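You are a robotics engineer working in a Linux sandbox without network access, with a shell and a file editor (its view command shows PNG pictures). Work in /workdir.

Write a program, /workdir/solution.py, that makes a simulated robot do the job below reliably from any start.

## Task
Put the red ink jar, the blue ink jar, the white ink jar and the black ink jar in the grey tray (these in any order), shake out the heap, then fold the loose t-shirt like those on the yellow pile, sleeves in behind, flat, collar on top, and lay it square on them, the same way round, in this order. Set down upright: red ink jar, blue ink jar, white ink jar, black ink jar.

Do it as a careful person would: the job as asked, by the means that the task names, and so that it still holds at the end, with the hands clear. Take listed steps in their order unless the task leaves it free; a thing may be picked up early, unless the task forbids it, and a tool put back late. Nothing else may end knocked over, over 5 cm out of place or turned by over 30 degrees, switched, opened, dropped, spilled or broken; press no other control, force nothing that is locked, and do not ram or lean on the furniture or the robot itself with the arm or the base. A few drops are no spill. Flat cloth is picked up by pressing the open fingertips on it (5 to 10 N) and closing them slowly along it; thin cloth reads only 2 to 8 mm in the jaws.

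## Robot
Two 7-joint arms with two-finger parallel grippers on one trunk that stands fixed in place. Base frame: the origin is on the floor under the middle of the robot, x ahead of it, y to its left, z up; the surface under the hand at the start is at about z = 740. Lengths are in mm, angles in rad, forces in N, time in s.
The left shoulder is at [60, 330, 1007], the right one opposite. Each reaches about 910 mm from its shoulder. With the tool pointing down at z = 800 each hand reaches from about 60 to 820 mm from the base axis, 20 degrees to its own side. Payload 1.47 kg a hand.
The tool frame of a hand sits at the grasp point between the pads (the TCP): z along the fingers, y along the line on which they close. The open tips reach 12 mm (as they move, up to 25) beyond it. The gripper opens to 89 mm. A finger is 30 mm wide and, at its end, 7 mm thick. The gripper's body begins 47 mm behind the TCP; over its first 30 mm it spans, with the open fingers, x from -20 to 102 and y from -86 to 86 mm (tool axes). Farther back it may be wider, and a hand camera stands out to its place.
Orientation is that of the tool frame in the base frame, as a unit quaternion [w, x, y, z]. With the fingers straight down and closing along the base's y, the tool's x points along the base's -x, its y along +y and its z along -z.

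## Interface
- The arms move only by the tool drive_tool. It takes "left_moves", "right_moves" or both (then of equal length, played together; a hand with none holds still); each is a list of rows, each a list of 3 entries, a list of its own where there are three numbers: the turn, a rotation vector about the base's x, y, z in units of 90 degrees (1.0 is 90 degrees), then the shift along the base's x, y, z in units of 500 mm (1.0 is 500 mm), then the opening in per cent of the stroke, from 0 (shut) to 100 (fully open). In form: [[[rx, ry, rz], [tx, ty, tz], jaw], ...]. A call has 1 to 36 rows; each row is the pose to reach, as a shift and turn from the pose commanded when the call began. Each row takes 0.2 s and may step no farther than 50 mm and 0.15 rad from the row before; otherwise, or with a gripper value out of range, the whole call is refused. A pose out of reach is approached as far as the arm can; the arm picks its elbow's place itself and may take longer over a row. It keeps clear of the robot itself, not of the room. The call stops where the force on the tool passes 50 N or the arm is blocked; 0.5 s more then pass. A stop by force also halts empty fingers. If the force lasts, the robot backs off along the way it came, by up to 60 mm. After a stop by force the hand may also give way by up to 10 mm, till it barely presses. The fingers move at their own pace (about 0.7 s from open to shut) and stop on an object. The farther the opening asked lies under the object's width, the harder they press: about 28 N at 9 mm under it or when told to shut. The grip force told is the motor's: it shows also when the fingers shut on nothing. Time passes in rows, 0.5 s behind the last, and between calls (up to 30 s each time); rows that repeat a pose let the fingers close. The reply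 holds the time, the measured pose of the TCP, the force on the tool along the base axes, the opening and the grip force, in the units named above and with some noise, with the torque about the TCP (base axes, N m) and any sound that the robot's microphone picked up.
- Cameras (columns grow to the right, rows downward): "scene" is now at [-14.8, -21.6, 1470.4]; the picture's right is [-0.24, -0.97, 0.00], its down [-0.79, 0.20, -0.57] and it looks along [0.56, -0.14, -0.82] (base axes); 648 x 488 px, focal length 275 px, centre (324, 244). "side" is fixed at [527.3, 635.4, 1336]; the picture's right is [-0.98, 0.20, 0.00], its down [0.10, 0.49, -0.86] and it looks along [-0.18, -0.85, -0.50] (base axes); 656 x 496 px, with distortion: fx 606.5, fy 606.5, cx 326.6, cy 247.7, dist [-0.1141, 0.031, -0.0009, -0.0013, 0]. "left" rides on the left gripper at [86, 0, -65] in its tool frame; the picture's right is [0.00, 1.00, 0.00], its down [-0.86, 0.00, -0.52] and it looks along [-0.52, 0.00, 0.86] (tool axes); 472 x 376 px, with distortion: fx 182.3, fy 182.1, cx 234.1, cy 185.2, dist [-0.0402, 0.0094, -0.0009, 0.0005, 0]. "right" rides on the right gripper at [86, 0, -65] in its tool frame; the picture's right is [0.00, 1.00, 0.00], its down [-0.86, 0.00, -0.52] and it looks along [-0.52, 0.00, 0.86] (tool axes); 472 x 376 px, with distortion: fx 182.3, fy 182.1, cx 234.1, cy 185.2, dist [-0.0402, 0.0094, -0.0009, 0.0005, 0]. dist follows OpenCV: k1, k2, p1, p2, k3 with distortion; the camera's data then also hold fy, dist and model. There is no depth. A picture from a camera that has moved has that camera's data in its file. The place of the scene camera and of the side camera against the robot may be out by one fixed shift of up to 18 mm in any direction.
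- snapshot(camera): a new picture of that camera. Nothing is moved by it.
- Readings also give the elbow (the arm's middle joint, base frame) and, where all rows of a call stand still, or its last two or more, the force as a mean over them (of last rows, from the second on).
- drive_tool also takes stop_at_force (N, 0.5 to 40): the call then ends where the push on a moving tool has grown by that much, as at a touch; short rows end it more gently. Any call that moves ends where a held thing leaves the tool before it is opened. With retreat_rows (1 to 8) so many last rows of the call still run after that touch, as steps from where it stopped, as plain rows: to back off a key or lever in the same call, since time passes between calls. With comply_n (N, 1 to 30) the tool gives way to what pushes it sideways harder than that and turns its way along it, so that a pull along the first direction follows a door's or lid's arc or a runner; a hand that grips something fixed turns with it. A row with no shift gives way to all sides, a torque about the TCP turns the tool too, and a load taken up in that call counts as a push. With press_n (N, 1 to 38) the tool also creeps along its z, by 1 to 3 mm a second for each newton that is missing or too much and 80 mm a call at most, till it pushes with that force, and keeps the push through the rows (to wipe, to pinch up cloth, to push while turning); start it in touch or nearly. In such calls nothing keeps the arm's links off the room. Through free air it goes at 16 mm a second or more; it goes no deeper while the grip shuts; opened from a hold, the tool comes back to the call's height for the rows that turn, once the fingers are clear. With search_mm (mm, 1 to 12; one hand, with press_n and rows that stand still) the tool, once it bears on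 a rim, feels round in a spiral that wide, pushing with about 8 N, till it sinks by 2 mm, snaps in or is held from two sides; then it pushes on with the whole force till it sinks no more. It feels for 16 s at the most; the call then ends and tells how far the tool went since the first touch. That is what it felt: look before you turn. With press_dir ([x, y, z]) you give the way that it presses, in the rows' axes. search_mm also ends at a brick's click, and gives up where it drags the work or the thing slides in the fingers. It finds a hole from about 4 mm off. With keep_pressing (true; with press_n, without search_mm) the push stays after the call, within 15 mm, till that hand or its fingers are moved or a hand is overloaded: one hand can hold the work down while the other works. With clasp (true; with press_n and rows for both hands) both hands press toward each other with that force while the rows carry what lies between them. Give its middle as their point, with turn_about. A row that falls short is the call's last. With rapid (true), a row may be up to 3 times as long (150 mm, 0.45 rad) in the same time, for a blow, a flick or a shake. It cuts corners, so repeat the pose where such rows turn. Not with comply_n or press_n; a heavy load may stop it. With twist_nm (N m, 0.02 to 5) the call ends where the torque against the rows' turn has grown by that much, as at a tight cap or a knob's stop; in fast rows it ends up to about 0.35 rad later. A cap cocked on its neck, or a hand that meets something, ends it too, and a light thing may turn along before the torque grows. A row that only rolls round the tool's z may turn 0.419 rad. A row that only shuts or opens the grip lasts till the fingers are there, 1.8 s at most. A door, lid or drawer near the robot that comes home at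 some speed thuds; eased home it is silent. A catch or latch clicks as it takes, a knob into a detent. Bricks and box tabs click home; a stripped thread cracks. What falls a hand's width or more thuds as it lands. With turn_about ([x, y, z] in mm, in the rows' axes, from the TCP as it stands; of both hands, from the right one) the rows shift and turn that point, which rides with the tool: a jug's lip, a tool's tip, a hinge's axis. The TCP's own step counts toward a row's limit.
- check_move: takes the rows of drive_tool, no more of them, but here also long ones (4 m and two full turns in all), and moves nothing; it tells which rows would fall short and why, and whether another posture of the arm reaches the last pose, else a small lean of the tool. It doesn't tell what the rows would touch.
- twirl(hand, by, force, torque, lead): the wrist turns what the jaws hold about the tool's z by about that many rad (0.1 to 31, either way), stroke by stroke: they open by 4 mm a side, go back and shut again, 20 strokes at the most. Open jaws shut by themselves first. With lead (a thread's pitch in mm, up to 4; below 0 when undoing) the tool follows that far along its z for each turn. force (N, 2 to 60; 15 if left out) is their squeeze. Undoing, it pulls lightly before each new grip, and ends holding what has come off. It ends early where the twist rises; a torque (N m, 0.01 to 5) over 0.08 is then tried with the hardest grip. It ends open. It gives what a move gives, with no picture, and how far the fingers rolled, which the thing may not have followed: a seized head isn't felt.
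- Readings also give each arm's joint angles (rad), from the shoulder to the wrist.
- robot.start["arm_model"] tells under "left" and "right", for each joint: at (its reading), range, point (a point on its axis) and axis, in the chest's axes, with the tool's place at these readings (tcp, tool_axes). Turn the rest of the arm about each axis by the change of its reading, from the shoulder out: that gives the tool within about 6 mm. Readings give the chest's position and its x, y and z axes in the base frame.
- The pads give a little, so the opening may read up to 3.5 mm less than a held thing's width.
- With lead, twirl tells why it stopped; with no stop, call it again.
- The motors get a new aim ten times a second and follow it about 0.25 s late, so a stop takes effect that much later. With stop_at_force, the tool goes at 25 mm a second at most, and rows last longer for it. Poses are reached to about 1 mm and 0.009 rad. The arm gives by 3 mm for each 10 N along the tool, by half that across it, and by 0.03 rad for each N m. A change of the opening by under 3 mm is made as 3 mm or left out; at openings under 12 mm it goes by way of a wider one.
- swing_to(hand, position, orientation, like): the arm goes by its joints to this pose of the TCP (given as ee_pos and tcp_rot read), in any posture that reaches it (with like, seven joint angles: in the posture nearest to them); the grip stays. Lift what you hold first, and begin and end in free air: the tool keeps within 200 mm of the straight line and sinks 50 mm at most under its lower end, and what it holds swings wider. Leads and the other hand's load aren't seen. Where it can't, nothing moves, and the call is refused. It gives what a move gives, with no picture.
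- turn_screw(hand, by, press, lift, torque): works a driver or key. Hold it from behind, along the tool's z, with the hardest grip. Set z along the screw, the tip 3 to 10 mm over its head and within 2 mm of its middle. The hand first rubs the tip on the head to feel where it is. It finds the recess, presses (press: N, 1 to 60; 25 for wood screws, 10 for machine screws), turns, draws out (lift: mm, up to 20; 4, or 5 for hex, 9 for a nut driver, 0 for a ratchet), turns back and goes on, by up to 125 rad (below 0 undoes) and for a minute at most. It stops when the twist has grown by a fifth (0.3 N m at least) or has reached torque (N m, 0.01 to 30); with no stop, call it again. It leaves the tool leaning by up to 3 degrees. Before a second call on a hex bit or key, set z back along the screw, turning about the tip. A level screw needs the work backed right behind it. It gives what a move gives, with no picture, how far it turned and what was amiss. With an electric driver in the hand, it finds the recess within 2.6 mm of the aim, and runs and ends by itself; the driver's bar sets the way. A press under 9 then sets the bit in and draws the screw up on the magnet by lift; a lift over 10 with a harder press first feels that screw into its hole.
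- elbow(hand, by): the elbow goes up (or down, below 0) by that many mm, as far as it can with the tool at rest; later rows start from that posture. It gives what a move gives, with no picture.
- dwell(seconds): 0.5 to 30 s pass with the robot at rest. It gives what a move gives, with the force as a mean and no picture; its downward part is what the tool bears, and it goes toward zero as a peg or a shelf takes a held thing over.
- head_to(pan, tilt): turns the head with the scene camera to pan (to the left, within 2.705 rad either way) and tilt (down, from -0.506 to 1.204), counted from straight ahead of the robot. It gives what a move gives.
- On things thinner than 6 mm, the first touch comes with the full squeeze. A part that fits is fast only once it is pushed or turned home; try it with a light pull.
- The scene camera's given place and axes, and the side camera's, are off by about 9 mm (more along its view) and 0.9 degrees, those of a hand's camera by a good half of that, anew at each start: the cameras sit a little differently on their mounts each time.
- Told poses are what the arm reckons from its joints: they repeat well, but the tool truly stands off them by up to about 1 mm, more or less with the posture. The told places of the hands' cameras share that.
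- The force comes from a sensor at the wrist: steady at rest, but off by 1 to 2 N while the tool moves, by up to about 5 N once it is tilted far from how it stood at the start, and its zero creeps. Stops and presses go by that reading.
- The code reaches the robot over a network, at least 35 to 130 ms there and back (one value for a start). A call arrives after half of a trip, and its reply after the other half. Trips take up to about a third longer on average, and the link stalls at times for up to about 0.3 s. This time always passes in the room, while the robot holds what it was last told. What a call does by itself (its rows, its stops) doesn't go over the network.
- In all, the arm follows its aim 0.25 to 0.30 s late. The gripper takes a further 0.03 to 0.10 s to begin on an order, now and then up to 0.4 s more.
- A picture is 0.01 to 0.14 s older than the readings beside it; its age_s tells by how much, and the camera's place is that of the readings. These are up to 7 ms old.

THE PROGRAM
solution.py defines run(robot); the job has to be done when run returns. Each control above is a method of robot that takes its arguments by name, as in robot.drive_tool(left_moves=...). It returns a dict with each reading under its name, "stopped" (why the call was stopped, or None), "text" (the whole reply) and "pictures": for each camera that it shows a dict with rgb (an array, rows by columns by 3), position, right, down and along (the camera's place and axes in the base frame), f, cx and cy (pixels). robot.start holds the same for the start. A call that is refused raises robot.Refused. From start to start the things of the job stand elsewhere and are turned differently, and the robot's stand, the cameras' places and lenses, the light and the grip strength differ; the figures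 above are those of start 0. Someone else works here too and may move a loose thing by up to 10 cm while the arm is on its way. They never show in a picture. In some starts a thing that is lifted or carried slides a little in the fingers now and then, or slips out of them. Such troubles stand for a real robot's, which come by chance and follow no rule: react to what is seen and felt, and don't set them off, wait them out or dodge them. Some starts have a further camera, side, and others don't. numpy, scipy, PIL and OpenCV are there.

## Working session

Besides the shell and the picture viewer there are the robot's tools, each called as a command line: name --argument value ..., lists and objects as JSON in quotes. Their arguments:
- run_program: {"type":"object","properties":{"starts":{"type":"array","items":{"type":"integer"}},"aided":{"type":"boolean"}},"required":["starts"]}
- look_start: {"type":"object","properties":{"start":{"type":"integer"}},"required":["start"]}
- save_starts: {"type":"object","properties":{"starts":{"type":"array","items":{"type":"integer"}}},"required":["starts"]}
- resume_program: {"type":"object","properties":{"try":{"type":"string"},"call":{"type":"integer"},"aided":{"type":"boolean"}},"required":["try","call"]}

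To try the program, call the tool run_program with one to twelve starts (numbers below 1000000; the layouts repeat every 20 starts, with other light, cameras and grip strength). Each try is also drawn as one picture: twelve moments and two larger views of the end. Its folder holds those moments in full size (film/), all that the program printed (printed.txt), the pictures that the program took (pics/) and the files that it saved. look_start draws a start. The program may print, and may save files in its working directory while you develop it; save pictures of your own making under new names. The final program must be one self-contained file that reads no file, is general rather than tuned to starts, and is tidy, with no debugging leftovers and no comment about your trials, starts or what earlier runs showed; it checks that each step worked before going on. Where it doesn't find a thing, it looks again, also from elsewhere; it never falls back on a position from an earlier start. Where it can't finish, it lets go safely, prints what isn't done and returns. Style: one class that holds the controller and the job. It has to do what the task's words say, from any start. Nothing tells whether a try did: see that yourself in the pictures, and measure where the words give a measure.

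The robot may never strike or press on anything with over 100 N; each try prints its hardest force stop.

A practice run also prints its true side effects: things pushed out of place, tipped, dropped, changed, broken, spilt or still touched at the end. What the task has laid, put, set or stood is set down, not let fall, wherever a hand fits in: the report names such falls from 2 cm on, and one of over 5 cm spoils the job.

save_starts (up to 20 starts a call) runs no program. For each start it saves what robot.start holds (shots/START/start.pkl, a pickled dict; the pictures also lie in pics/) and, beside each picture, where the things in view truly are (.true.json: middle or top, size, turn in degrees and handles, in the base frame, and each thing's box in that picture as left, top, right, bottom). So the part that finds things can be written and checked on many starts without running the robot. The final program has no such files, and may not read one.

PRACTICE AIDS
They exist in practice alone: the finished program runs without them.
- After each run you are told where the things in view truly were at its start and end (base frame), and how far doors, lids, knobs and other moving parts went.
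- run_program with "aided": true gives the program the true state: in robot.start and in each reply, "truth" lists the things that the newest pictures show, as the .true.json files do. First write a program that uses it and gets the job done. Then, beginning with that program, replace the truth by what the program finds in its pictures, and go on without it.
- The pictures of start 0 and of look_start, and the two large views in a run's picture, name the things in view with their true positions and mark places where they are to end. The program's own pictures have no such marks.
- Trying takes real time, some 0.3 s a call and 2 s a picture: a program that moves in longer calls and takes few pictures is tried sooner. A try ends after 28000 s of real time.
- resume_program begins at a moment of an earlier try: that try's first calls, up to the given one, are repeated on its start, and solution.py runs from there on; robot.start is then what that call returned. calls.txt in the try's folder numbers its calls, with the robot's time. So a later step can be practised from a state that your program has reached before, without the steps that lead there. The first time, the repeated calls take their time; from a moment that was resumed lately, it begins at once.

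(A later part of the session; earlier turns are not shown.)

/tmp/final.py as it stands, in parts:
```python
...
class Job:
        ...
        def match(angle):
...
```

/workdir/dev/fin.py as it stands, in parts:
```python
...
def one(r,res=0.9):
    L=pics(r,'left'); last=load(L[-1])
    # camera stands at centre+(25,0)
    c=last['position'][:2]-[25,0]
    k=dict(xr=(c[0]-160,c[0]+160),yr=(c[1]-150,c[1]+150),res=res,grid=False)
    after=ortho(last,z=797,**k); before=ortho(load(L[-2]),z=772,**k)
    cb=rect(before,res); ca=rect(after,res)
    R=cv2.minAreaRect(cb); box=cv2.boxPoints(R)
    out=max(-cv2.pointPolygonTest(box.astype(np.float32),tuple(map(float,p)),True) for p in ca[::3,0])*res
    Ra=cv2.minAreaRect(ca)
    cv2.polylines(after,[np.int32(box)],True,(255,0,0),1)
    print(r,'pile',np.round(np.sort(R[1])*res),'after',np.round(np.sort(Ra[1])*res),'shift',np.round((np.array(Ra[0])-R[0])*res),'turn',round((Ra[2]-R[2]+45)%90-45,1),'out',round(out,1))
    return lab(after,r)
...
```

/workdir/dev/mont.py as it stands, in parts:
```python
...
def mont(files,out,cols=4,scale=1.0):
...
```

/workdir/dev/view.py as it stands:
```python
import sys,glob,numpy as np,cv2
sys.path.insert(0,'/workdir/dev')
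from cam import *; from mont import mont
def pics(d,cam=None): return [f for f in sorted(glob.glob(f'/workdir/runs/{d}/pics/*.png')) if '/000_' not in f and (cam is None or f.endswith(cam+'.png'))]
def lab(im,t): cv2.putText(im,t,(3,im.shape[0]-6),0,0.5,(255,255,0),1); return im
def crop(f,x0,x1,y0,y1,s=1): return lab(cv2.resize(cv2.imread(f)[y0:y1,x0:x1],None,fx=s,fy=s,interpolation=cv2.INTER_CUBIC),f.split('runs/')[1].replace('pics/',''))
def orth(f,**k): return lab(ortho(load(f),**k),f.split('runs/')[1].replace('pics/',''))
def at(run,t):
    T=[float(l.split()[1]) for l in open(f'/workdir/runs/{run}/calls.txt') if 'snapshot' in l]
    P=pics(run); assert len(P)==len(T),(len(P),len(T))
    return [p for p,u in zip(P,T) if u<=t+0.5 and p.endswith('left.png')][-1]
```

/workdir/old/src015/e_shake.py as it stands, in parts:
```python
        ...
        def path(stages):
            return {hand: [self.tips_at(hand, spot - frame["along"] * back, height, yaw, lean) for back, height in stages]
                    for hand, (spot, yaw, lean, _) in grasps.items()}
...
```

run_program --starts '[120,121,122,123,124,125,126,127,128,129,130,131]'

```text
start 120: the program ran to its end; ended at 366 s after 235 calls; force stops 0; side effects: none; picture: runs/024_start120/film.png
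truly, at the start (base frame, mm): red ink jar middle [425.0, -236.0, 774.0], turned -179.0 degrees; jar tray top [556.0, -274.0, 753.0], turned -89.0 degrees; blue ink jar middle [426.0, -316.0, 774.0], turned -139.0 degrees; white ink jar middle [353.0, -237.0, 774.0], turned -99.0 degrees; black ink jar middle [354.0, -317.0, 774.0], turned -59.0 degrees; yellow t-shirt middle [539.0, 93.0, 772.0], its own corners (two of the hem, then the upper outer ends) [[460.0, 89.0, 741.0], [532.0, 97.0, 741.0], [588.0, -5.0, 741.0], [484.0, 170.0, 741.0]], the middle of its top edge [623.0, 71.0, 745.0], 21% lying open; jar board middle [476.0, -275.0, 744.0], turned -89.0 degrees; grey tray middle [556.0, -274.0, 761.0], turned -89.0 degrees
truly, at the end (base frame, mm): red ink jar middle [589.0, -243.0, 778.0], turned -180.0 degrees; jar tray top [556.0, -274.0, 753.0], turned -89.0 degrees; blue ink jar middle [593.0, -311.0, 778.0], turned -139.0 degrees; white ink jar middle [522.0, -242.0, 778.0], turned -99.0 degrees; black ink jar middle [523.0, -315.0, 778.0], turned -59.0 degrees; yellow t-shirt middle [509.0, 432.0, 794.0], its own corners (two of the hem, then the upper outer ends) [[541.0, 560.0, 742.0], [582.0, 399.0, 788.0], [543.0, 381.0, 805.0], [526.0, 471.0, 795.0]], the middle of its top edge [627.0, 455.0, 777.0], 30% lying open; folded yellow t-shirt middle [509.0, 425.0, 771.0], turned -74.0 degrees; jar board middle [476.0, -275.0, 744.0], turned -89.0 degrees; grey tray middle [556.0, -274.0, 761.0], turned -89.0 degrees; folded yellow t-shirt middle [518.0, 437.0, 750.0], turned -77.0 degrees

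start 121: the program ran to its end; ended at 1050 s after 606 calls; force stops 0; side effects: none; picture: runs/024_start121/film.png
truly, at the start (base frame, mm): red ink jar middle [438.0, -223.0, 774.0], turned 175.0 degrees; jar tray top [564.0, -274.0, 753.0], turned -95.0 degrees; blue ink jar middle [431.0, -303.0, 774.0], turned -145.0 degrees; white ink jar middle [366.0, -217.0, 774.0], turned -105.0 degrees; black ink jar middle [359.0, -297.0, 774.0], turned -65.0 degrees; yellow t-shirt middle [539.0, 93.0, 772.0], its own corners (two of the hem, then the upper outer ends) [[460.0, 89.0, 741.0], [532.0, 97.0, 741.0], [588.0, -5.0, 741.0], [484.0, 170.0, 741.0]], the middle of its top edge [623.0, 71.0, 745.0], 21% lying open; jar board middle [484.0, -267.0, 744.0], turned -95.0 degrees; grey tray middle [564.0, -274.0, 761.0], turned -95.0 degrees
truly, at the end (base frame, mm): red ink jar middle [602.0, -243.0, 778.0], turned 173.0 degrees; jar tray top [564.0, -274.0, 753.0], turned -95.0 degrees; blue ink jar middle [598.0, -310.0, 778.0], turned -145.0 degrees; white ink jar middle [533.0, -238.0, 778.0], turned -109.0 degrees; black ink jar middle [526.0, -305.0, 778.0], turned -65.0 degrees; yellow t-shirt middle [515.0, 414.0, 798.0], its own corners (two of the hem, then the upper outer ends) [[530.0, 515.0, 800.0], [595.0, 404.0, 792.0], [549.0, 391.0, 796.0], [564.0, 439.0, 782.0]], the middle of its top edge [597.0, 443.0, 783.0], 28% lying open; folded yellow t-shirt middle [516.0, 415.0, 771.0], turned -61.0 degrees; jar board middle [484.0, -267.0, 744.0], turned -95.0 degrees; grey tray middle [564.0, -274.0, 761.0], turned -95.0 degrees; folded yellow t-shirt middle [523.0, 420.0, 750.0], turned -64.0 degrees

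start 122: the program ran to its end; ended at 461 s after 291 calls; force stops 0; side effects: none; picture: runs/024_start122/film.png
truly, at the start (base frame, mm): red ink jar middle [446.0, -232.0, 774.0], turned -178.0 degrees; jar tray top [577.0, -268.0, 753.0], turned -88.0 degrees; blue ink jar middle [448.0, -312.0, 774.0], turned -138.0 degrees; white ink jar middle [374.0, -234.0, 774.0], turned -98.0 degrees; black ink jar middle [376.0, -314.0, 774.0], turned -58.0 degrees; yellow t-shirt middle [539.0, 93.0, 772.0], its own corners (two of the hem, then the upper outer ends) [[460.0, 89.0, 741.0], [532.0, 97.0, 741.0], [588.0, -5.0, 741.0], [484.0, 170.0, 741.0]], the middle of its top edge [623.0, 71.0, 745.0], 21% lying open; jar board middle [497.0, -270.0, 744.0], turned -88.0 degrees; grey tray middle [577.0, -268.0, 761.0], turned -88.0 degrees; folded yellow t-shirt middle [511.0, 402.0, 771.0], turned -92.0 degrees; folded yellow t-shirt middle [521.0, 403.0, 750.0], turned -95.0 degrees
truly, at the end (base frame, mm): red ink jar middle [611.0, -230.0, 778.0], turned -178.0 degrees; jar tray top [577.0, -268.0, 753.0], turned -88.0 degrees; blue ink jar middle [611.0, -302.0, 778.0], turned -138.0 degrees; white ink jar middle [541.0, -235.0, 778.0], turned -98.0 degrees; black ink jar middle [543.0, -302.0, 778.0], turned -59.0 degrees; yellow t-shirt middle [506.0, 400.0, 796.0], its own corners (two of the hem, then the upper outer ends) [[588.0, 459.0, 789.0], [565.0, 343.0, 797.0], [509.0, 359.0, 793.0], [521.0, 436.0, 798.0]], the middle of its top edge [624.0, 396.0, 771.0], 28% lying open; folded yellow t-shirt middle [505.0, 401.0, 771.0], turned -93.0 degrees; jar board middle [497.0, -270.0, 744.0], turned -88.0 degrees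; folded yellow t-shirt middle [515.0, 401.0, 750.0], turned -96.0 degrees; grey tray middle [577.0, -268.0, 761.0], turned -88.0 degrees

start 123: the program ran to its end; ended at 388 s after 235 calls; force stops 0; side effects: none; picture: runs/024_start123/film.png
truly, at the start (base frame, mm): red ink jar middle [442.0, -215.0, 774.0], turned 174.0 degrees; jar tray top [568.0, -267.0, 753.0], turned -96.0 degrees; blue ink jar middle [434.0, -294.0, 774.0], turned -146.0 degrees; white ink jar middle [371.0, -207.0, 774.0], turned -106.0 degrees; black ink jar middle [363.0, -287.0, 774.0], turned -66.0 degrees; yellow t-shirt middle [539.0, 93.0, 772.0], its own corners (two of the hem, then the upper outer ends) [[460.0, 89.0, 741.0], [532.0, 97.0, 741.0], [588.0, -5.0, 741.0], [484.0, 170.0, 741.0]], the middle of its top edge [623.0, 71.0, 745.0], 21% lying open; jar board middle [488.0, -259.0, 744.0], turned -96.0 degrees; grey tray middle [568.0, -267.0, 761.0], turned -96.0 degrees
truly, at the end (base frame, mm): red ink jar middle [606.0, -234.0, 778.0], turned 174.0 degrees; jar tray top [568.0, -267.0, 753.0], turned -96.0 degrees; blue ink jar middle [599.0, -305.0, 778.0], turned -146.0 degrees; white ink jar middle [537.0, -230.0, 778.0], turned -106.0 degrees; black ink jar middle [527.0, -299.0, 778.0], turned -66.0 degrees; yellow t-shirt middle [489.0, 424.0, 796.0], its own corners (two of the hem, then the upper outer ends) [[546.0, 512.0, 792.0], [554.0, 366.0, 800.0], [513.0, 374.0, 807.0], [516.0, 516.0, 799.0]], the middle of its top edge [607.0, 432.0, 768.0], 30% lying open; folded yellow t-shirt middle [486.0, 421.0, 771.0], turned -78.0 degrees; jar board middle [488.0, -259.0, 744.0], turned -96.0 degrees; grey tray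 middle [568.0, -267.0, 761.0], turned -96.0 degrees; folded yellow t-shirt middle [497.0, 434.0, 750.0], turned -81.0 degrees

start 124: the program ran to its end; ended at 431 s after 260 calls; force stops 0; side effects: none; picture: runs/024_start124/film.png
truly, at the start (base frame, mm): red ink jar middle [450.0, -224.0, 774.0], turned -156.0 degrees; jar tray top [585.0, -207.0, 753.0], turned -66.0 degrees; blue ink jar middle [483.0, -297.0, 774.0], turned -116.0 degrees; white ink jar middle [385.0, -254.0, 774.0], turned -76.0 degrees; black ink jar middle [418.0, -327.0, 774.0], turned -36.0 degrees; yellow t-shirt middle [533.0, 75.0, 772.0], its own corners (two of the hem, then the upper outer ends) [[612.0, 80.0, 741.0], [540.0, 71.0, 741.0], [484.0, 173.0, 741.0], [588.0, -2.0, 741.0]], the middle of its top edge [449.0, 97.0, 745.0], 20% lying open; jar board middle [512.0, -240.0, 744.0], turned -66.0 degrees; grey tray middle [585.0, -207.0, 761.0], turned -66.0 degrees; folded yellow t-shirt middle [494.0, 436.0, 771.0], turned -100.0 degrees
truly, at the end (base frame, mm): red ink jar middle [603.0, -159.0, 778.0], turned -142.0 degrees; jar tray top [585.0, -207.0, 753.0], turned -66.0 degrees; blue ink jar middle [631.0, -223.0, 778.0], turned -116.0 degrees; white ink jar middle [540.0, -190.0, 778.0], turned -78.0 degrees; black ink jar middle [567.0, -253.0, 778.0], turned -36.0 degrees; yellow t-shirt middle [488.0, 435.0, 796.0], its own corners (two of the hem, then the upper outer ends) [[568.0, 472.0, 789.0], [548.0, 376.0, 791.0], [496.0, 394.0, 803.0], [502.0, 474.0, 790.0]], the middle of its top edge [605.0, 411.0, 771.0], 28% lying open; folded yellow t-shirt middle [489.0, 436.0, 771.0], turned -101.0 degrees; jar board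 middle [512.0, -240.0, 744.0], turned -66.0 degrees; folded yellow t-shirt middle [499.0, 434.0, 750.0], turned -103.0 degrees; grey tray middle [585.0, -207.0, 761.0], turned -66.0 degrees

start 125: the program ran to its end; ended at 372 s after 235 calls; force stops 0; side effects: none; picture: runs/024_start125/film.png
truly, at the start (base frame, mm): red ink jar middle [446.0, -219.0, 774.0], turned 177.0 degrees; jar tray top [573.0, -266.0, 753.0], turned -93.0 degrees; blue ink jar middle [441.0, -299.0, 774.0], turned -143.0 degrees; white ink jar middle [374.0, -215.0, 774.0], turned -103.0 degrees; black ink jar middle [369.0, -294.0, 774.0], turned -63.0 degrees; yellow t-shirt middle [539.0, 93.0, 772.0], its own corners (two of the hem, then the upper outer ends) [[460.0, 89.0, 741.0], [532.0, 97.0, 741.0], [588.0, -5.0, 741.0], [484.0, 170.0, 741.0]], the middle of its top edge [623.0, 71.0, 745.0], 21% lying open; jar board middle [493.0, -262.0, 744.0], turned -93.0 degrees; grey tray middle [573.0, -266.0, 761.0], turned -93.0 degrees
truly, at the end (base frame, mm): red ink jar middle [610.0, -233.0, 778.0], turned 177.0 degrees; jar tray top [573.0, -266.0, 753.0], turned -93.0 degrees; blue ink jar middle [609.0, -304.0, 778.0], turned -144.0 degrees; white ink jar middle [541.0, -230.0, 778.0], turned -104.0 degrees; black ink jar middle [537.0, -300.0, 778.0], turned -63.0 degrees; yellow t-shirt middle [499.0, 426.0, 797.0], its own corners (two of the hem, then the upper outer ends) [[572.0, 464.0, 787.0], [568.0, 371.0, 789.0], [501.0, 351.0, 813.0], [519.0, 451.0, 790.0]], the middle of its top edge [623.0, 420.0, 782.0], 27% lying open; folded yellow t-shirt middle [503.0, 422.0, 771.0], turned -95.0 degrees; jar board middle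 [493.0, -262.0, 744.0], turned -93.0 degrees; grey tray middle [573.0, -266.0, 761.0], turned -93.0 degrees; folded yellow t-shirt middle [513.0, 421.0, 750.0], turned -97.0 degrees

start 126: the program ran to its end; ended at 400 s after 260 calls; force stops 0; side effects: none; picture: runs/024_start126/film.png
truly, at the start (base frame, mm): red ink jar middle [443.0, -209.0, 774.0], turned 170.0 degrees; jar tray top [564.0, -271.0, 753.0], turned -100.0 degrees; blue ink jar middle [429.0, -288.0, 774.0], turned -150.0 degrees; white ink jar middle [372.0, -196.0, 774.0], turned -110.0 degrees; black ink jar middle [358.0, -275.0, 774.0], turned -70.0 degrees; yellow t-shirt middle [533.0, 75.0, 772.0], its own corners (two of the hem, then the upper outer ends) [[612.0, 80.0, 741.0], [540.0, 71.0, 741.0], [484.0, 173.0, 741.0], [588.0, -2.0, 741.0]], the middle of its top edge [449.0, 97.0, 745.0], 20% lying open; jar board middle [485.0, -257.0, 744.0], turned -100.0 degrees; grey tray middle [564.0, -271.0, 761.0], turned -100.0 degrees; folded yellow t-shirt middle [487.0, 422.0, 771.0], turned -98.0 degrees; folded yellow t-shirt middle [497.0, 419.0, 750.0], turned -100.0 degrees
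truly, at the end (base frame, mm): red ink jar middle [604.0, -240.0, 778.0], turned 170.0 degrees; jar tray top [564.0, -271.0, 753.0], turned -100.0 degrees; blue ink jar middle [591.0, -311.0, 778.0], turned -145.0 degrees; white ink jar middle [535.0, -229.0, 778.0], turned -114.0 degrees; black ink jar middle [524.0, -298.0, 778.0], turned -70.0 degrees; yellow t-shirt middle [492.0, 427.0, 794.0], its own corners (two of the hem, then the upper outer ends) [[565.0, 526.0, 745.0], [538.0, 351.0, 789.0], [488.0, 384.0, 794.0], [542.0, 462.0, 785.0]], the middle of its top edge [601.0, 388.0, 762.0], 31% lying open; folded yellow t-shirt middle [483.0, 422.0, 771.0], turned -99.0 degrees; jar board middle [485.0, -257.0, 744.0], turned -100.0 degrees; grey tray middle [564.0, -271.0, 761.0], turned -100.0 degrees; folded yellow t-shirt middle [492.0, 419.0, 750.0], turned -101.0 degrees

start 127: the program ran to its end; ended at 404 s after 249 calls; force stops 0; side effects: none; picture: runs/024_start127/film.png
truly, at the start (base frame, mm): red ink jar middle [437.0, -247.0, 774.0], turned -178.0 degrees; jar tray top [569.0, -283.0, 753.0], turned -88.0 degrees; blue ink jar middle [440.0, -327.0, 774.0], turned -138.0 degrees; white ink jar middle [365.0, -249.0, 774.0], turned -98.0 degrees; black ink jar middle [368.0, -329.0, 774.0], turned -58.0 degrees; yellow t-shirt middle [533.0, 75.0, 772.0], its own corners (two of the hem, then the upper outer ends) [[612.0, 80.0, 741.0], [540.0, 71.0, 741.0], [484.0, 173.0, 741.0], [588.0, -2.0, 741.0]], the middle of its top edge [449.0, 97.0, 745.0], 20% lying open; jar board middle [489.0, -285.0, 744.0], turned -88.0 degrees; grey tray middle [569.0, -283.0, 761.0], turned -88.0 degrees
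truly, at the end (base frame, mm): red ink jar middle [603.0, -253.0, 778.0], turned -179.0 degrees; jar tray top [569.0, -283.0, 753.0], turned -88.0 degrees; blue ink jar middle [607.0, -320.0, 778.0], turned -138.0 degrees; white ink jar middle [532.0, -257.0, 778.0], turned -98.0 degrees; black ink jar middle [536.0, -326.0, 778.0], turned -59.0 degrees; yellow t-shirt middle [484.0, 429.0, 797.0], its own corners (two of the hem, then the upper outer ends) [[538.0, 490.0, 792.0], [567.0, 404.0, 786.0], [508.0, 381.0, 803.0], [489.0, 469.0, 802.0]], the middle of its top edge [600.0, 466.0, 783.0], 27% lying open; folded yellow t-shirt middle [489.0, 429.0, 771.0], turned -74.0 degrees; jar board middle [489.0, -285.0, 744.0], turned -88.0 degrees; grey tray middle [569.0, -283.0, 761.0], turned -88.0 degrees; folded yellow t-shirt middle [498.0, 441.0, 750.0], turned -77.0 degrees

start 128: the program ran to its end; ended at 392 s after 244 calls; force stops 0; side effects: none; picture: runs/024_start128/film.png
truly, at the start (base frame, mm): red ink jar middle [437.0, -246.0, 774.0], turned -174.0 degrees; jar tray top [570.0, -272.0, 753.0], turned -84.0 degrees; blue ink jar middle [445.0, -326.0, 774.0], turned -134.0 degrees; white ink jar middle [365.0, -254.0, 774.0], turned -94.0 degrees; black ink jar middle [374.0, -333.0, 774.0], turned -54.0 degrees; yellow t-shirt middle [539.0, 93.0, 772.0], its own corners (two of the hem, then the upper outer ends) [[460.0, 89.0, 741.0], [532.0, 97.0, 741.0], [588.0, -5.0, 741.0], [484.0, 170.0, 741.0]], the middle of its top edge [623.0, 71.0, 745.0], 21% lying open; grey tray middle [570.0, -272.0, 761.0], turned -84.0 degrees; jar board middle [491.0, -281.0, 744.0], turned -84.0 degrees
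truly, at the end (base frame, mm): red ink jar middle [601.0, -237.0, 778.0], turned -174.0 degrees; jar tray top [570.0, -272.0, 753.0], turned -84.0 degrees; blue ink jar middle [612.0, -309.0, 778.0], turned -134.0 degrees; white ink jar middle [534.0, -248.0, 778.0], turned -94.0 degrees; black ink jar middle [542.0, -315.0, 778.0], turned -54.0 degrees; yellow t-shirt middle [506.0, 427.0, 795.0], its own corners (two of the hem, then the upper outer ends) [[579.0, 498.0, 796.0], [580.0, 375.0, 795.0], [514.0, 364.0, 800.0], [528.0, 466.0, 787.0]], the middle of its top edge [626.0, 416.0, 778.0], 29% lying open; folded yellow t-shirt middle [508.0, 433.0, 771.0], turned -88.0 degrees; jar board middle [491.0, -281.0, 744.0], turned -84.0 degrees; grey tray middle [570.0, -272.0, 761.0], turned -84.0 degrees; folded yellow t-shirt middle [518.0, 437.0, 750.0], turned -91.0 degrees

start 129: the program ran to its end; ended at 414 s after 252 calls; force stops 0; side effects: none; picture: runs/024_start129/film.png
truly, at the start (base frame, mm): red ink jar middle [395.0, -291.0, 774.0], turned -174.0 degrees; jar tray top [528.0, -317.0, 753.0], turned -84.0 degrees; blue ink jar middle [403.0, -371.0, 774.0], turned -134.0 degrees; white ink jar middle [323.0, -298.0, 774.0], turned -94.0 degrees; black ink jar middle [332.0, -378.0, 774.0], turned -54.0 degrees; yellow t-shirt middle [483.0, 25.0, 772.0], its own corners (two of the hem, then the upper outer ends) [[562.0, 29.0, 741.0], [490.0, 21.0, 741.0], [434.0, 123.0, 741.0], [538.0, -52.0, 741.0]], the middle of its top edge [399.0, 47.0, 745.0], 20% lying open; grey tray middle [528.0, -317.0, 761.0], turned -84.0 degrees; jar board middle [449.0, -326.0, 744.0], turned -84.0 degrees
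truly, at the end (base frame, mm): red ink jar middle [559.0, -277.0, 778.0], turned -174.0 degrees; jar tray top [528.0, -317.0, 753.0], turned -84.0 degrees; blue ink jar middle [568.0, -350.0, 778.0], turned -134.0 degrees; white ink jar middle [490.0, -287.0, 778.0], turned -94.0 degrees; black ink jar middle [497.0, -354.0, 778.0], turned -54.0 degrees; yellow t-shirt middle [438.0, 372.0, 797.0], its own corners (two of the hem, then the upper outer ends) [[512.0, 419.0, 789.0], [509.0, 322.0, 787.0], [460.0, 328.0, 803.0], [457.0, 416.0, 791.0]], the middle of its top edge [558.0, 389.0, 782.0], 27% lying open; folded yellow t-shirt middle [443.0, 373.0, 771.0], turned -88.0 degrees; folded yellow t-shirt middle [453.0, 378.0, 750.0], turned -90.0 degrees; grey tray middle [528.0, -317.0, 761.0], turned -84.0 degrees; jar board middle [449.0, -326.0, 744.0], turned -84.0 degrees; striped hand towel middle [773.0, 462.0, 757.0], its own corners [[722.0, 362.0, 743.0], [703.0, 504.0, 741.0], [814.0, 498.0, 791.0], [842.0, 422.0, 741.0]], 36% lying open

start 130: the program ran to its end; ended at 384 s after 235 calls; force stops 0; side effects: none; picture: runs/024_start130/film.png
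truly, at the start (base frame, mm): red ink jar middle [446.0, -243.0, 774.0], turned -169.0 degrees; jar tray top [581.0, -257.0, 753.0], turned -79.0 degrees; blue ink jar middle [462.0, -321.0, 774.0], turned -129.0 degrees; white ink jar middle [376.0, -257.0, 774.0], turned -89.0 degrees; black ink jar middle [391.0, -335.0, 774.0], turned -49.0 degrees; yellow t-shirt middle [539.0, 93.0, 772.0], its own corners (two of the hem, then the upper outer ends) [[460.0, 89.0, 741.0], [532.0, 97.0, 741.0], [588.0, -5.0, 741.0], [484.0, 170.0, 741.0]], the middle of its top edge [623.0, 71.0, 745.0], 21% lying open; jar board middle [503.0, -272.0, 744.0], turned -79.0 degrees; grey tray middle [581.0, -257.0, 761.0], turned -79.0 degrees
truly, at the end (base frame, mm): red ink jar middle [611.0, -215.0, 778.0], turned -169.0 degrees; jar tray top [582.0, -257.0, 753.0], turned -79.0 degrees; blue ink jar middle [625.0, -290.0, 778.0], turned -129.0 degrees; white ink jar middle [542.0, -232.0, 778.0], turned -89.0 degrees; black ink jar middle [553.0, -298.0, 778.0], turned -49.0 degrees; yellow t-shirt middle [510.0, 417.0, 796.0], its own corners (two of the hem, then the upper outer ends) [[570.0, 487.0, 789.0], [579.0, 374.0, 788.0], [537.0, 365.0, 803.0], [539.0, 444.0, 799.0]], the middle of its top edge [631.0, 430.0, 767.0], 29% lying open; folded yellow t-shirt middle [511.0, 417.0, 771.0], turned -82.0 degrees; jar board middle [503.0, -272.0, 744.0], turned -79.0 degrees; folded yellow t-shirt middle [523.0, 427.0, 750.0], turned -85.0 degrees; grey tray middle [582.0, -257.0, 761.0], turned -79.0 degrees

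start 131: the program ran to its end; ended at 507 s after 315 calls; force stops 0; side effects: none; picture: runs/024_start131/film.png
truly, at the start (base frame, mm): red ink jar middle [442.0, -227.0, 774.0], turned -176.0 degrees; jar tray top [574.0, -258.0, 753.0], turned -86.0 degrees; blue ink jar middle [447.0, -306.0, 774.0], turned -136.0 degrees; white ink jar middle [370.0, -231.0, 774.0], turned -96.0 degrees; black ink jar middle [375.0, -311.0, 774.0], turned -56.0 degrees; yellow t-shirt middle [533.0, 75.0, 772.0], its own corners (two of the hem, then the upper outer ends) [[612.0, 79.0, 741.0], [540.0, 71.0, 741.0], [484.0, 173.0, 741.0], [588.0, -2.0, 741.0]], the middle of its top edge [449.0, 97.0, 745.0], 20% lying open; jar board middle [495.0, -263.0, 744.0], turned -86.0 degrees; grey tray middle [574.0, -258.0, 761.0], turned -86.0 degrees
truly, at the end (base frame, mm): red ink jar middle [606.0, -217.0, 778.0], turned -177.0 degrees; jar tray top [575.0, -258.0, 753.0], turned -86.0 degrees; blue ink jar middle [613.0, -287.0, 778.0], turned -137.0 degrees; white ink jar middle [538.0, -223.0, 778.0], turned -96.0 degrees; black ink jar middle [542.0, -292.0, 778.0], turned -57.0 degrees; yellow t-shirt middle [485.0, 436.0, 797.0], its own corners (two of the hem, then the upper outer ends) [[556.0, 462.0, 784.0], [548.0, 377.0, 783.0], [518.0, 382.0, 803.0], [531.0, 452.0, 799.0]], the middle of its top edge [610.0, 422.0, 773.0], 28% lying open; folded yellow t-shirt middle [491.0, 438.0, 771.0], turned -93.0 degrees; jar board middle [495.0, -263.0, 744.0], turned -86.0 degrees; grey tray middle [575.0, -258.0, 761.0], turned -86.0 degrees; folded yellow t-shirt middle [501.0, 439.0, 750.0], turned -95.0 degrees
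```

```bash
cd /workdir; cat runs/024_start*/printed.txt; sed -i "s/L=pics(r,'left'); last=load(L\[-1\])/L=pics(r,'left')[:-3]; last=load(L[-1])/" dev/fin.py; python dev/fin.py 024
```

```text
024_start120 pile [180. 215.] after [191. 225.] shift [-10.  -4.] turn 1.1 out 12.7
024_start121 pile [189. 225.] after [200. 230.] shift [ 1. -1.] turn -1.6 out 6.9
024_start122 pile [182. 218.] after [191. 223.] shift [ 3. -5.] turn 1.3 out 8.2
024_start123 pile [181. 217.] after [199. 222.] shift [-6. -6.] turn 0.9 out 12.8
024_start124 pile [187. 227.] after [191. 233.] shift [3. 1.] turn -1.4 out 3.8
024_start125 pile [184. 219.] after [184. 229.] shift [-4. -7.] turn -1.3 out 11.9
024_start126 pile [184. 219.] after [210. 226.] shift [-7. -6.] turn 1.5 out 20.5
024_start127 pile [179. 214.] after [184. 222.] shift [1. 0.] turn 2.0 out 4.8
024_start128 pile [193. 232.] after [209. 232.] shift [ 4. -3.] turn -0.2 out 11.9
024_start129 pile [187. 224.] after [192. 232.] shift [ 5. -2.] turn -1.6 out 7.5
024_start130 pile [185. 221.] after [190. 232.] shift [-2. -5.] turn 0.7 out 10.7
024_start131 pile [184. 224.] after [182. 239.] shift [ 5. -6.] turn 2.3 out 15.3
```

View /tmp/a.png

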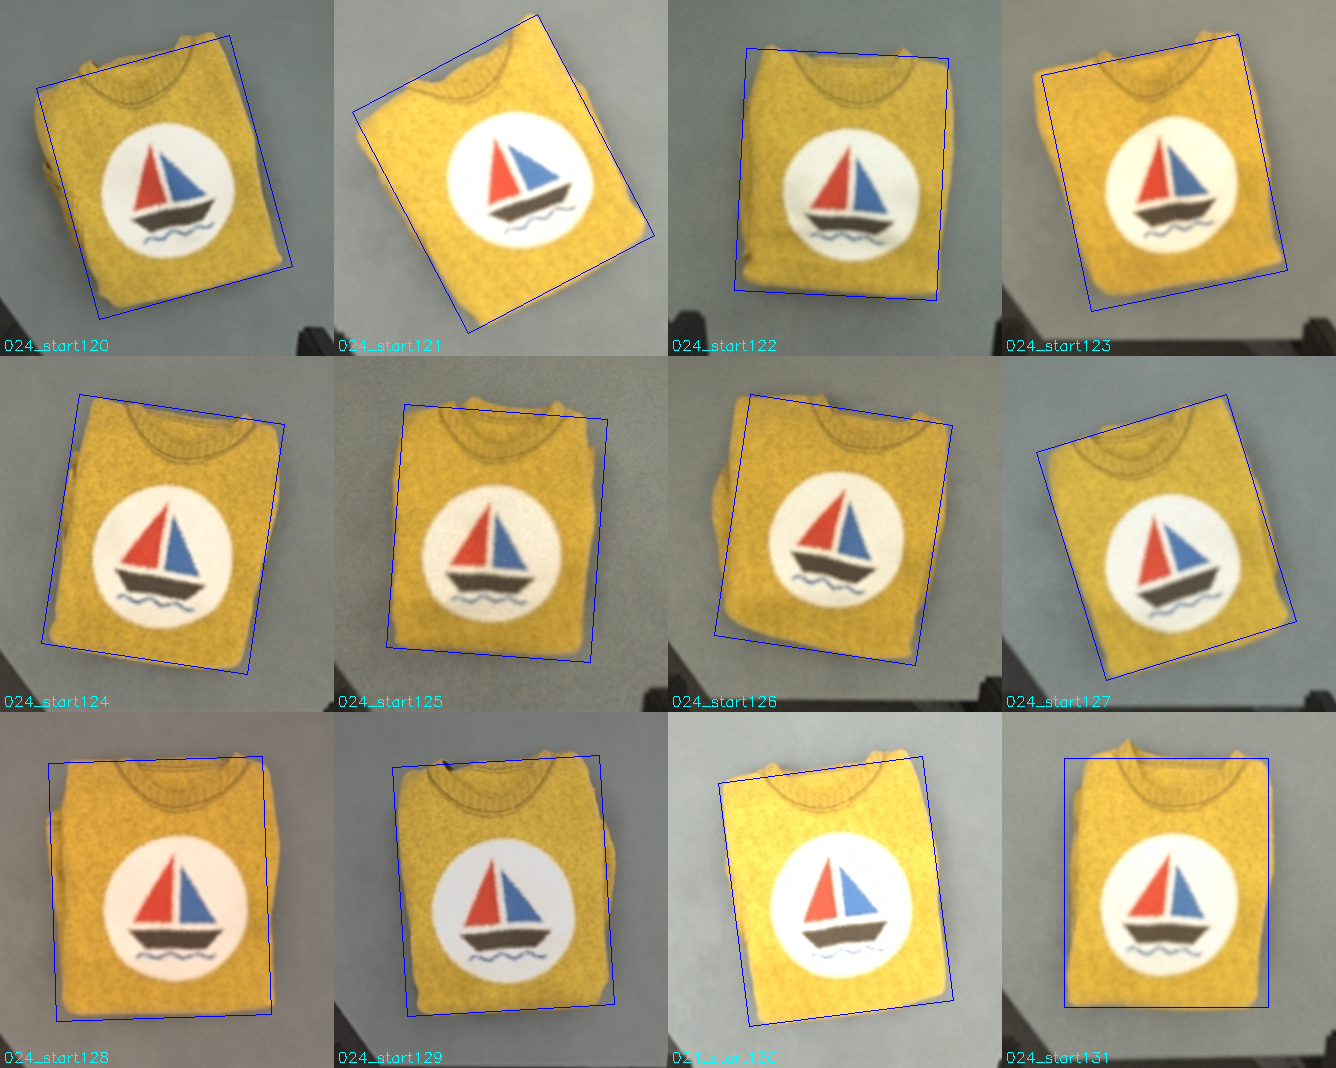

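```bash
cd /workdir; cat > /tmp/v.py <<'E'
import sys,re; sys.path.insert(0,'/workdir/dev')
from view import *
ims=[]
for s in (120,126,123,128):
    L=pics(f'024_start{s}','left')
    ims.append(crop(L[-1],110,370,70,290,1.45))
for s in (120,126,123,128):
    L=pics(f'024_start{s}','left')
    ims.append(orth(L[-6],z=755,xr=(290,590),yr=(-110,220),res=0.875))
for s in (120,126,123,128):
    L=pics(f'024_start{s}','left')
    ims.append(orth(L[-7],z=745,xr=(290,800),yr=(-190,300),res=1.3))
mont(ims,'/tmp/a.png',4)
E
python /tmp/v.py; ls runs/024_start120/film runs/024_start120
```

```text
runs/024_start120:
calls.txt
film
film.png
pics
printed.txt
solution.py

runs/024_start120/film:
00_0s.png
01_28s.png
02_47s.png
03_70s.png
04_94s.png
05_118s.png
06_141s.png
07_177s.png
08_217s.png
09_259s.png
10_304s.png
11_366s.png
```

View /tmp/a.png

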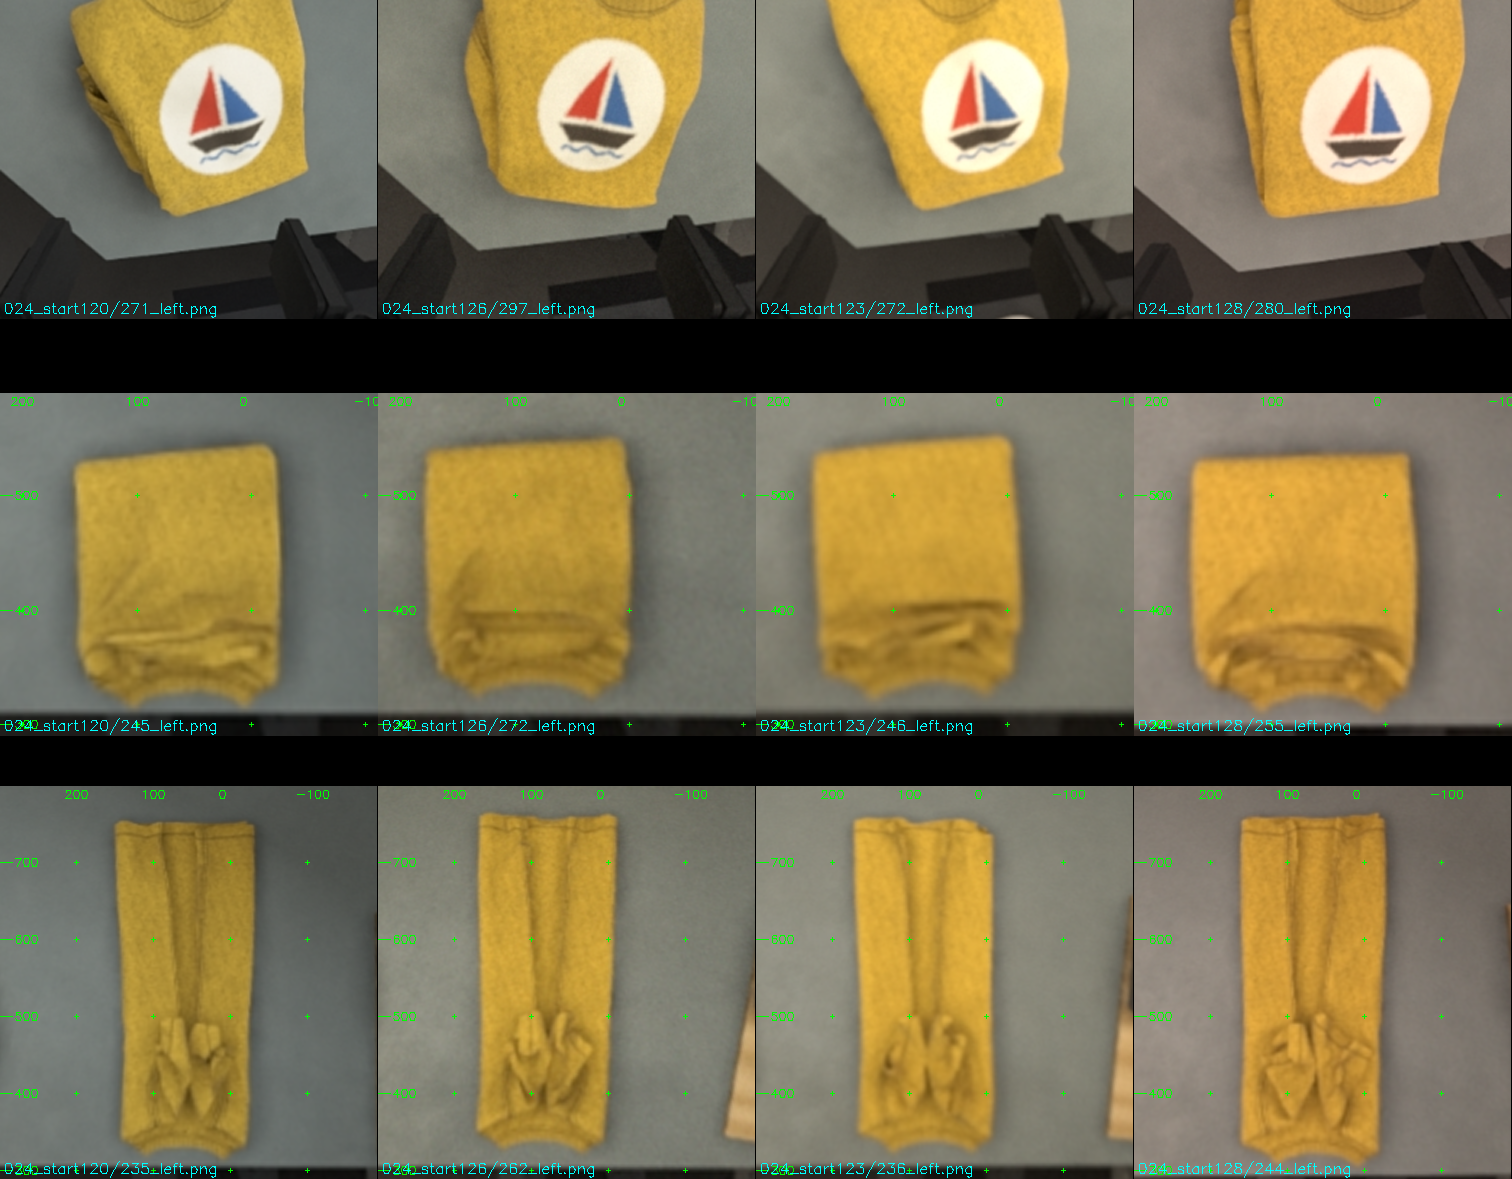

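```bash
cd /workdir; cat > dev/flap.py <<'E'
import sys,re,ast,glob,numpy as np
for run in sys.argv[1:]:
  for d in sorted(glob.glob(f'/workdir/runs/{run}*')):
    try: T=open(d+'/log.txt').read().replace('np.float64','')
    except: continue
    v='';half=None
    for l in T.splitlines():
        m=re.match(r'\[(\S+) w\d+\] +(.*)',l)
        if not m: continue
        x=m.group(2)
        if x.startswith('P ') or x.startswith('AGAIN'): v=(re.findall("'v': '(\w+)'",x) or [x[2:60]])[0]
        if x.startswith(('half','laid')):
            D=[ast.literal_eval(q) for q in re.findall(r'\{[^{}]*\}',x)]
            if len(D)<2 or 'own_corners' not in D[1]: continue
            c=np.array(D[0]['centre']); a=np.array(D[0]['ahead']); base=740
            if x.startswith('laid') and len(D)>2:
                c=np.array(D[2]['centre'][:2]); t=np.radians(D[2]['yaw']+90); a=np.array([np.cos(t),np.sin(t)]); base=780
            s=np.array([-a[1],a[0]])*np.sign(a[0])
            o=np.array(D[1]['own_corners']); txt=' '.join(f"({(p[:2]-c)@a:3.0f},{(p[:2]-c)@s:4.0f},{p[2]-base:3.0f})" for p in o)
            if x.startswith('half'): half=txt[:30]
            else: print(d.split('/')[-1],v,'|',half,'|',txt,'| top',round(D[1]['top_z']-780),'turn',round(np.degrees(np.arctan2(a[1],a[0]))))
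E
python dev/flap.py 022 023 021 020 019 016 2>/dev/null | sort -k2,2 -s
```

```text
016_start70 10 {} | ( 53,  32,  8) ( 49, -30,  9)  | ( 53,  31,  7) ( 38, -48,  3) ( 49, -41,  5) ( 13,  40, 13) | top 33 turn 5
016_start71 11 {} | ( 57,  38,  9) ( 71, -43,  6)  | ( 69,  37,  4) ( 53, -30, 11) ( -7, -51, 21) ( -8,  41, 11) | top 39 turn -6
016_start74 14 {} | ( 69,  40,  6) ( 56, -46,  7)  | ( 66,  32, 10) ( 51, -35,  8) (  3,  -7, 22) (-74,  77, 10) | top 38 turn 9
016_start76 16 {} | ( 75,  26,  9) ( 81, -27, 11)  | ( 69,  25,  7) ( 50, -28, 10) (-13, -34, 16) (-33,  18, 16) | top 39 turn 5
016_start78 18 {'again': {}} | ( 69,  36,  9) ( 69, -41,  9)  | ( 53,  25,  9) ( 50, -29,  6) ( -5, -43, 20) (  1,  33, 22) | top 41 turn -13
016_start79 19 {} | ( 70,  30, 10) ( 78, -39, 10)  | ( 71,  39,  7) ( 53, -22,  4) (-12, -24, 18) (-103,  81,  7) | top 44 turn -8
016_start62 2 {} | ( 76,  29,  9) ( 79, -39,  9)  | ( 49,  45,  3) ( 47, -25,  5) ( -3, -10, 26) (  4,  53, 16) | top 51 turn -5
016_start64 4 {} | ( 78,  42, 11) ( 66, -34,  8)  | ( 65,  49,  7) ( 56, -29, 10) (  4, -52, 11) ( 27,  53, 16) | top 36 turn -13
016_start67 7 {} | ( 80,  34, 10) ( 72, -48, 10)  | ( 68,  38,  7) ( 64, -29, 16) (  5, -57, 11) (-86,  63, 11) | top 43 turn 14
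016_start69 9 {} | ( 73,  26,  8) ( 64, -41, 11)  | ( 61,  20, 11) ( 55, -39,  8) (  6, -55, 18) (  4,  24, 15) | top 40 turn 1
022_start80 A | ( 86,  30, 13) ( 74, -32, 20)  | ( 48,  60,  7) ( 51, -70,  8) ( 22, -62, 30) (  6,  16, 21) | top 43 turn 13
022_start82 A | ( 85,  28,  6) ( 87, -29, 13)  | ( 49,  39, 16) ( 48, -60, 15) (  6, -62, 21) (  9,  36, 18) | top 37 turn -6
022_start84 A | ( 79,  19, 22) ( 62, -17, 16)  | ( 55,  57, 10) ( 38, -60,  8) ( 15, -33, 24) ( 13,  27, 13) | top 39 turn -13
022_start86 A | ( 90,  50,  8) ( 75, -25, 15)  | ( 58,  59,  3) ( 44, -30, 11) ( 54, -51,  4) ( 36,  67, 29) | top 43 turn -10
022_start88 A | ( 76,  27, 14) ( 67, -21, 18)  | ( 58, 104,-14) ( 57, -59,  8) ( 52, -77, 18) ( 39,  13, 10) | top 39 turn -1
022_start88 A | ( 84,  53, 12) ( 83, -39, 21)  | ( 58,  61, 10) ( 64, -51,  7) ( 26, -40, 16) ( 42,  43,  7) | top 40 turn -1
022_start95 A | ( 79,  35,  7) ( 85, -53, 16)  | ( 55,  22, 18) ( 48, -71, 11) ( -1, -48, 34) ( 20,  34, 19) | top 43 turn 0
016_start63 AIN | ( 78,  30,  9) ( 77, -31,  9)  | ( 64,  28, 11) ( 54, -21,  5) (  2, -46, 17) (-29,  45, 10) | top 45 turn 9
016_start77 AIN | ( 71,  41,  7) ( 67, -44,  7)  | ( 75,  45,  9) ( 53, -39, 11) (  6, -40, 10) ( 11,  46, 20) | top 38 turn -2
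016_start78 AIN {} | ( 84,  35, 10) ( 81, -30,  9)  | ( 66,  39,  7) ( 51, -19,  9) ( 20, -52, 19) (-44,  52, 27) | top 43 turn -13
022_start81 B | ( 92,  36,  6) ( 91, -32, 13)  | ( 39,  60, 10) ( 60, -39,  6) (  6, -74, 12) (  8,  26,  9) | top 43 turn 28
022_start85 B | ( 80,  16, 10) ( 89, -23, 21)  | ( 49,  58,  8) ( 53, -44, 10) ( 22, -37, 17) ( 21,  43, 15) | top 39 turn -7
022_start86 B | ( 80,  31, 12) ( 86, -23, 24)  | ( 56,  62, 17) ( 63, -35,  6) ( -2, -16, 19) (  7,  35, 28) | top 42 turn -10
022_start88 B | ( 89,  40,  7) ( 85, -32, 20)  | ( 52, 102, 13) ( 65, -51,  5) ( 53, -20, 10) ( 24,   1,  4) | top 40 turn -1
022_start89 B | ( 85,  22,  6) ( 92, -39, 22)  | ( 34,  43, 20) ( 39, -49, 19) (  2, -44, 18) ( 50,  37,  5) | top 46 turn -6
022_start90 B | ( 84,  19,  6) ( 84, -31, 21)  | ( 45,  31,  6) ( 53, -54, 13) (-19, -69, 25) (  5,  29, 14) | top 39 turn 5
022_start80 C | ( 72,  18, 20) ( 68, -29, 27)  | ( 39,  48, 12) ( 49, -45,  5) ( 26, -45, 17) ( 46,  31,  4) | top 36 turn 13
022_start82 C | ( 92,  29,  5) ( 86, -30,  6)  | ( 64,  63, 10) ( 60, -42,  6) ( 45, -62, 16) (  6,  20,  9) | top 41 turn -5
022_start89 C | ( 93,  29,  5) ( 89, -28,  9)  | ( 63,  46,  5) ( 60, -55,  5) ( -3, -40, 20) ( 18,  37, 10) | top 37 turn 0
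022_start90 C | ( 78,  22, 25) ( 73, -37, 21)  | ( 58,  34,  7) ( 47, -43,  9) ( -7, -42, 32) ( 21,  35, 15) | top 42 turn 5
022_start91 C | ( 71,   7, 10) ( 62, -25, 22)  | ( 60,  33,  6) ( 36, -34,  3) ( 30, -63,  6) ( 20,  49, 13) | top 39 turn -5
022_start92 C | ( 93,  32,  7) ( 92, -29, 16)  | ( 52,  47, 12) ( 61, -54,  9) ( 14, -55, 18) ( 13,  38, 14) | top 37 turn 0
022_start81 D | ( 82,  26,  9) ( 66, -45,  8)  | ( 62,  51,  3) ( 53, -54,  5) ( 49, -27, 16) (-61,  41, 20) | top 55 turn 27
022_start81 D | ( 71,  34,  7) ( 80, -40, 10)  | ( 44,  37,  6) ( 52, -32,  6) ( 13, -69, 10) (  1,  58, 24) | top 43 turn 27
022_start85 D | ( 67,  25, 13) ( 65, -27,  8)  | ( 66,  20, 11) ( 61, -18, 11) ( 12, -51, 17) (  3,  26, 12) | top 35 turn -7
022_start91 D | ( 72,  35,  9) ( 69, -28, 10)  | ( 74,  62, 12) ( 78, -17,  8) ( -0, -53, 10) (-106,  61, 11) | top 37 turn -5
022_start92 D | ( 88,  35, 11) ( 80, -46,  8)  | ( 65,  32,  8) ( 67, -47, 11) ( 19, -54, 12) (-89,  46, 16) | top 48 turn 0
022_start95 D | ( 84,  30, 13) ( 71, -24,  7)  | ( 76,  32, 13) ( 79, -35,  9) ( -4, -51, 15) (-38,  68, 12) | top 39 turn 0
021_start62 {'H': 1, 'longer': 10, 'film': 2} | ( 97,  28,  6) ( 96, -34,  6)  | ( 33,  59, 10) ( 51, -59, 11) (-10, -36, 15) (  2,  26, 18) | top 42 turn -6
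020_start62 {'H': 1} | ( 79,  28,  6) ( 79, -36, 22)  | ( 51,  69, 12) ( 42, -65, 21) (-17, -34, 19) (  7,  31, 17) | top 46 turn -5
019_start62 {'H': 1} | ( 80,  27,  6) ( 80, -37, 22)  | ( 53,  62, 11) ( 48, -65, 18) (-15, -29, 21) (  9,  33, 18) | top 46 turn -5
023_start62 {} | ( 85,  28,  6) ( 83, -35, 21)  | ( 62,  58, 10) ( 46, -48,  8) (-19, -29, 21) (  7,  25, 20) | top 43 turn -6
```

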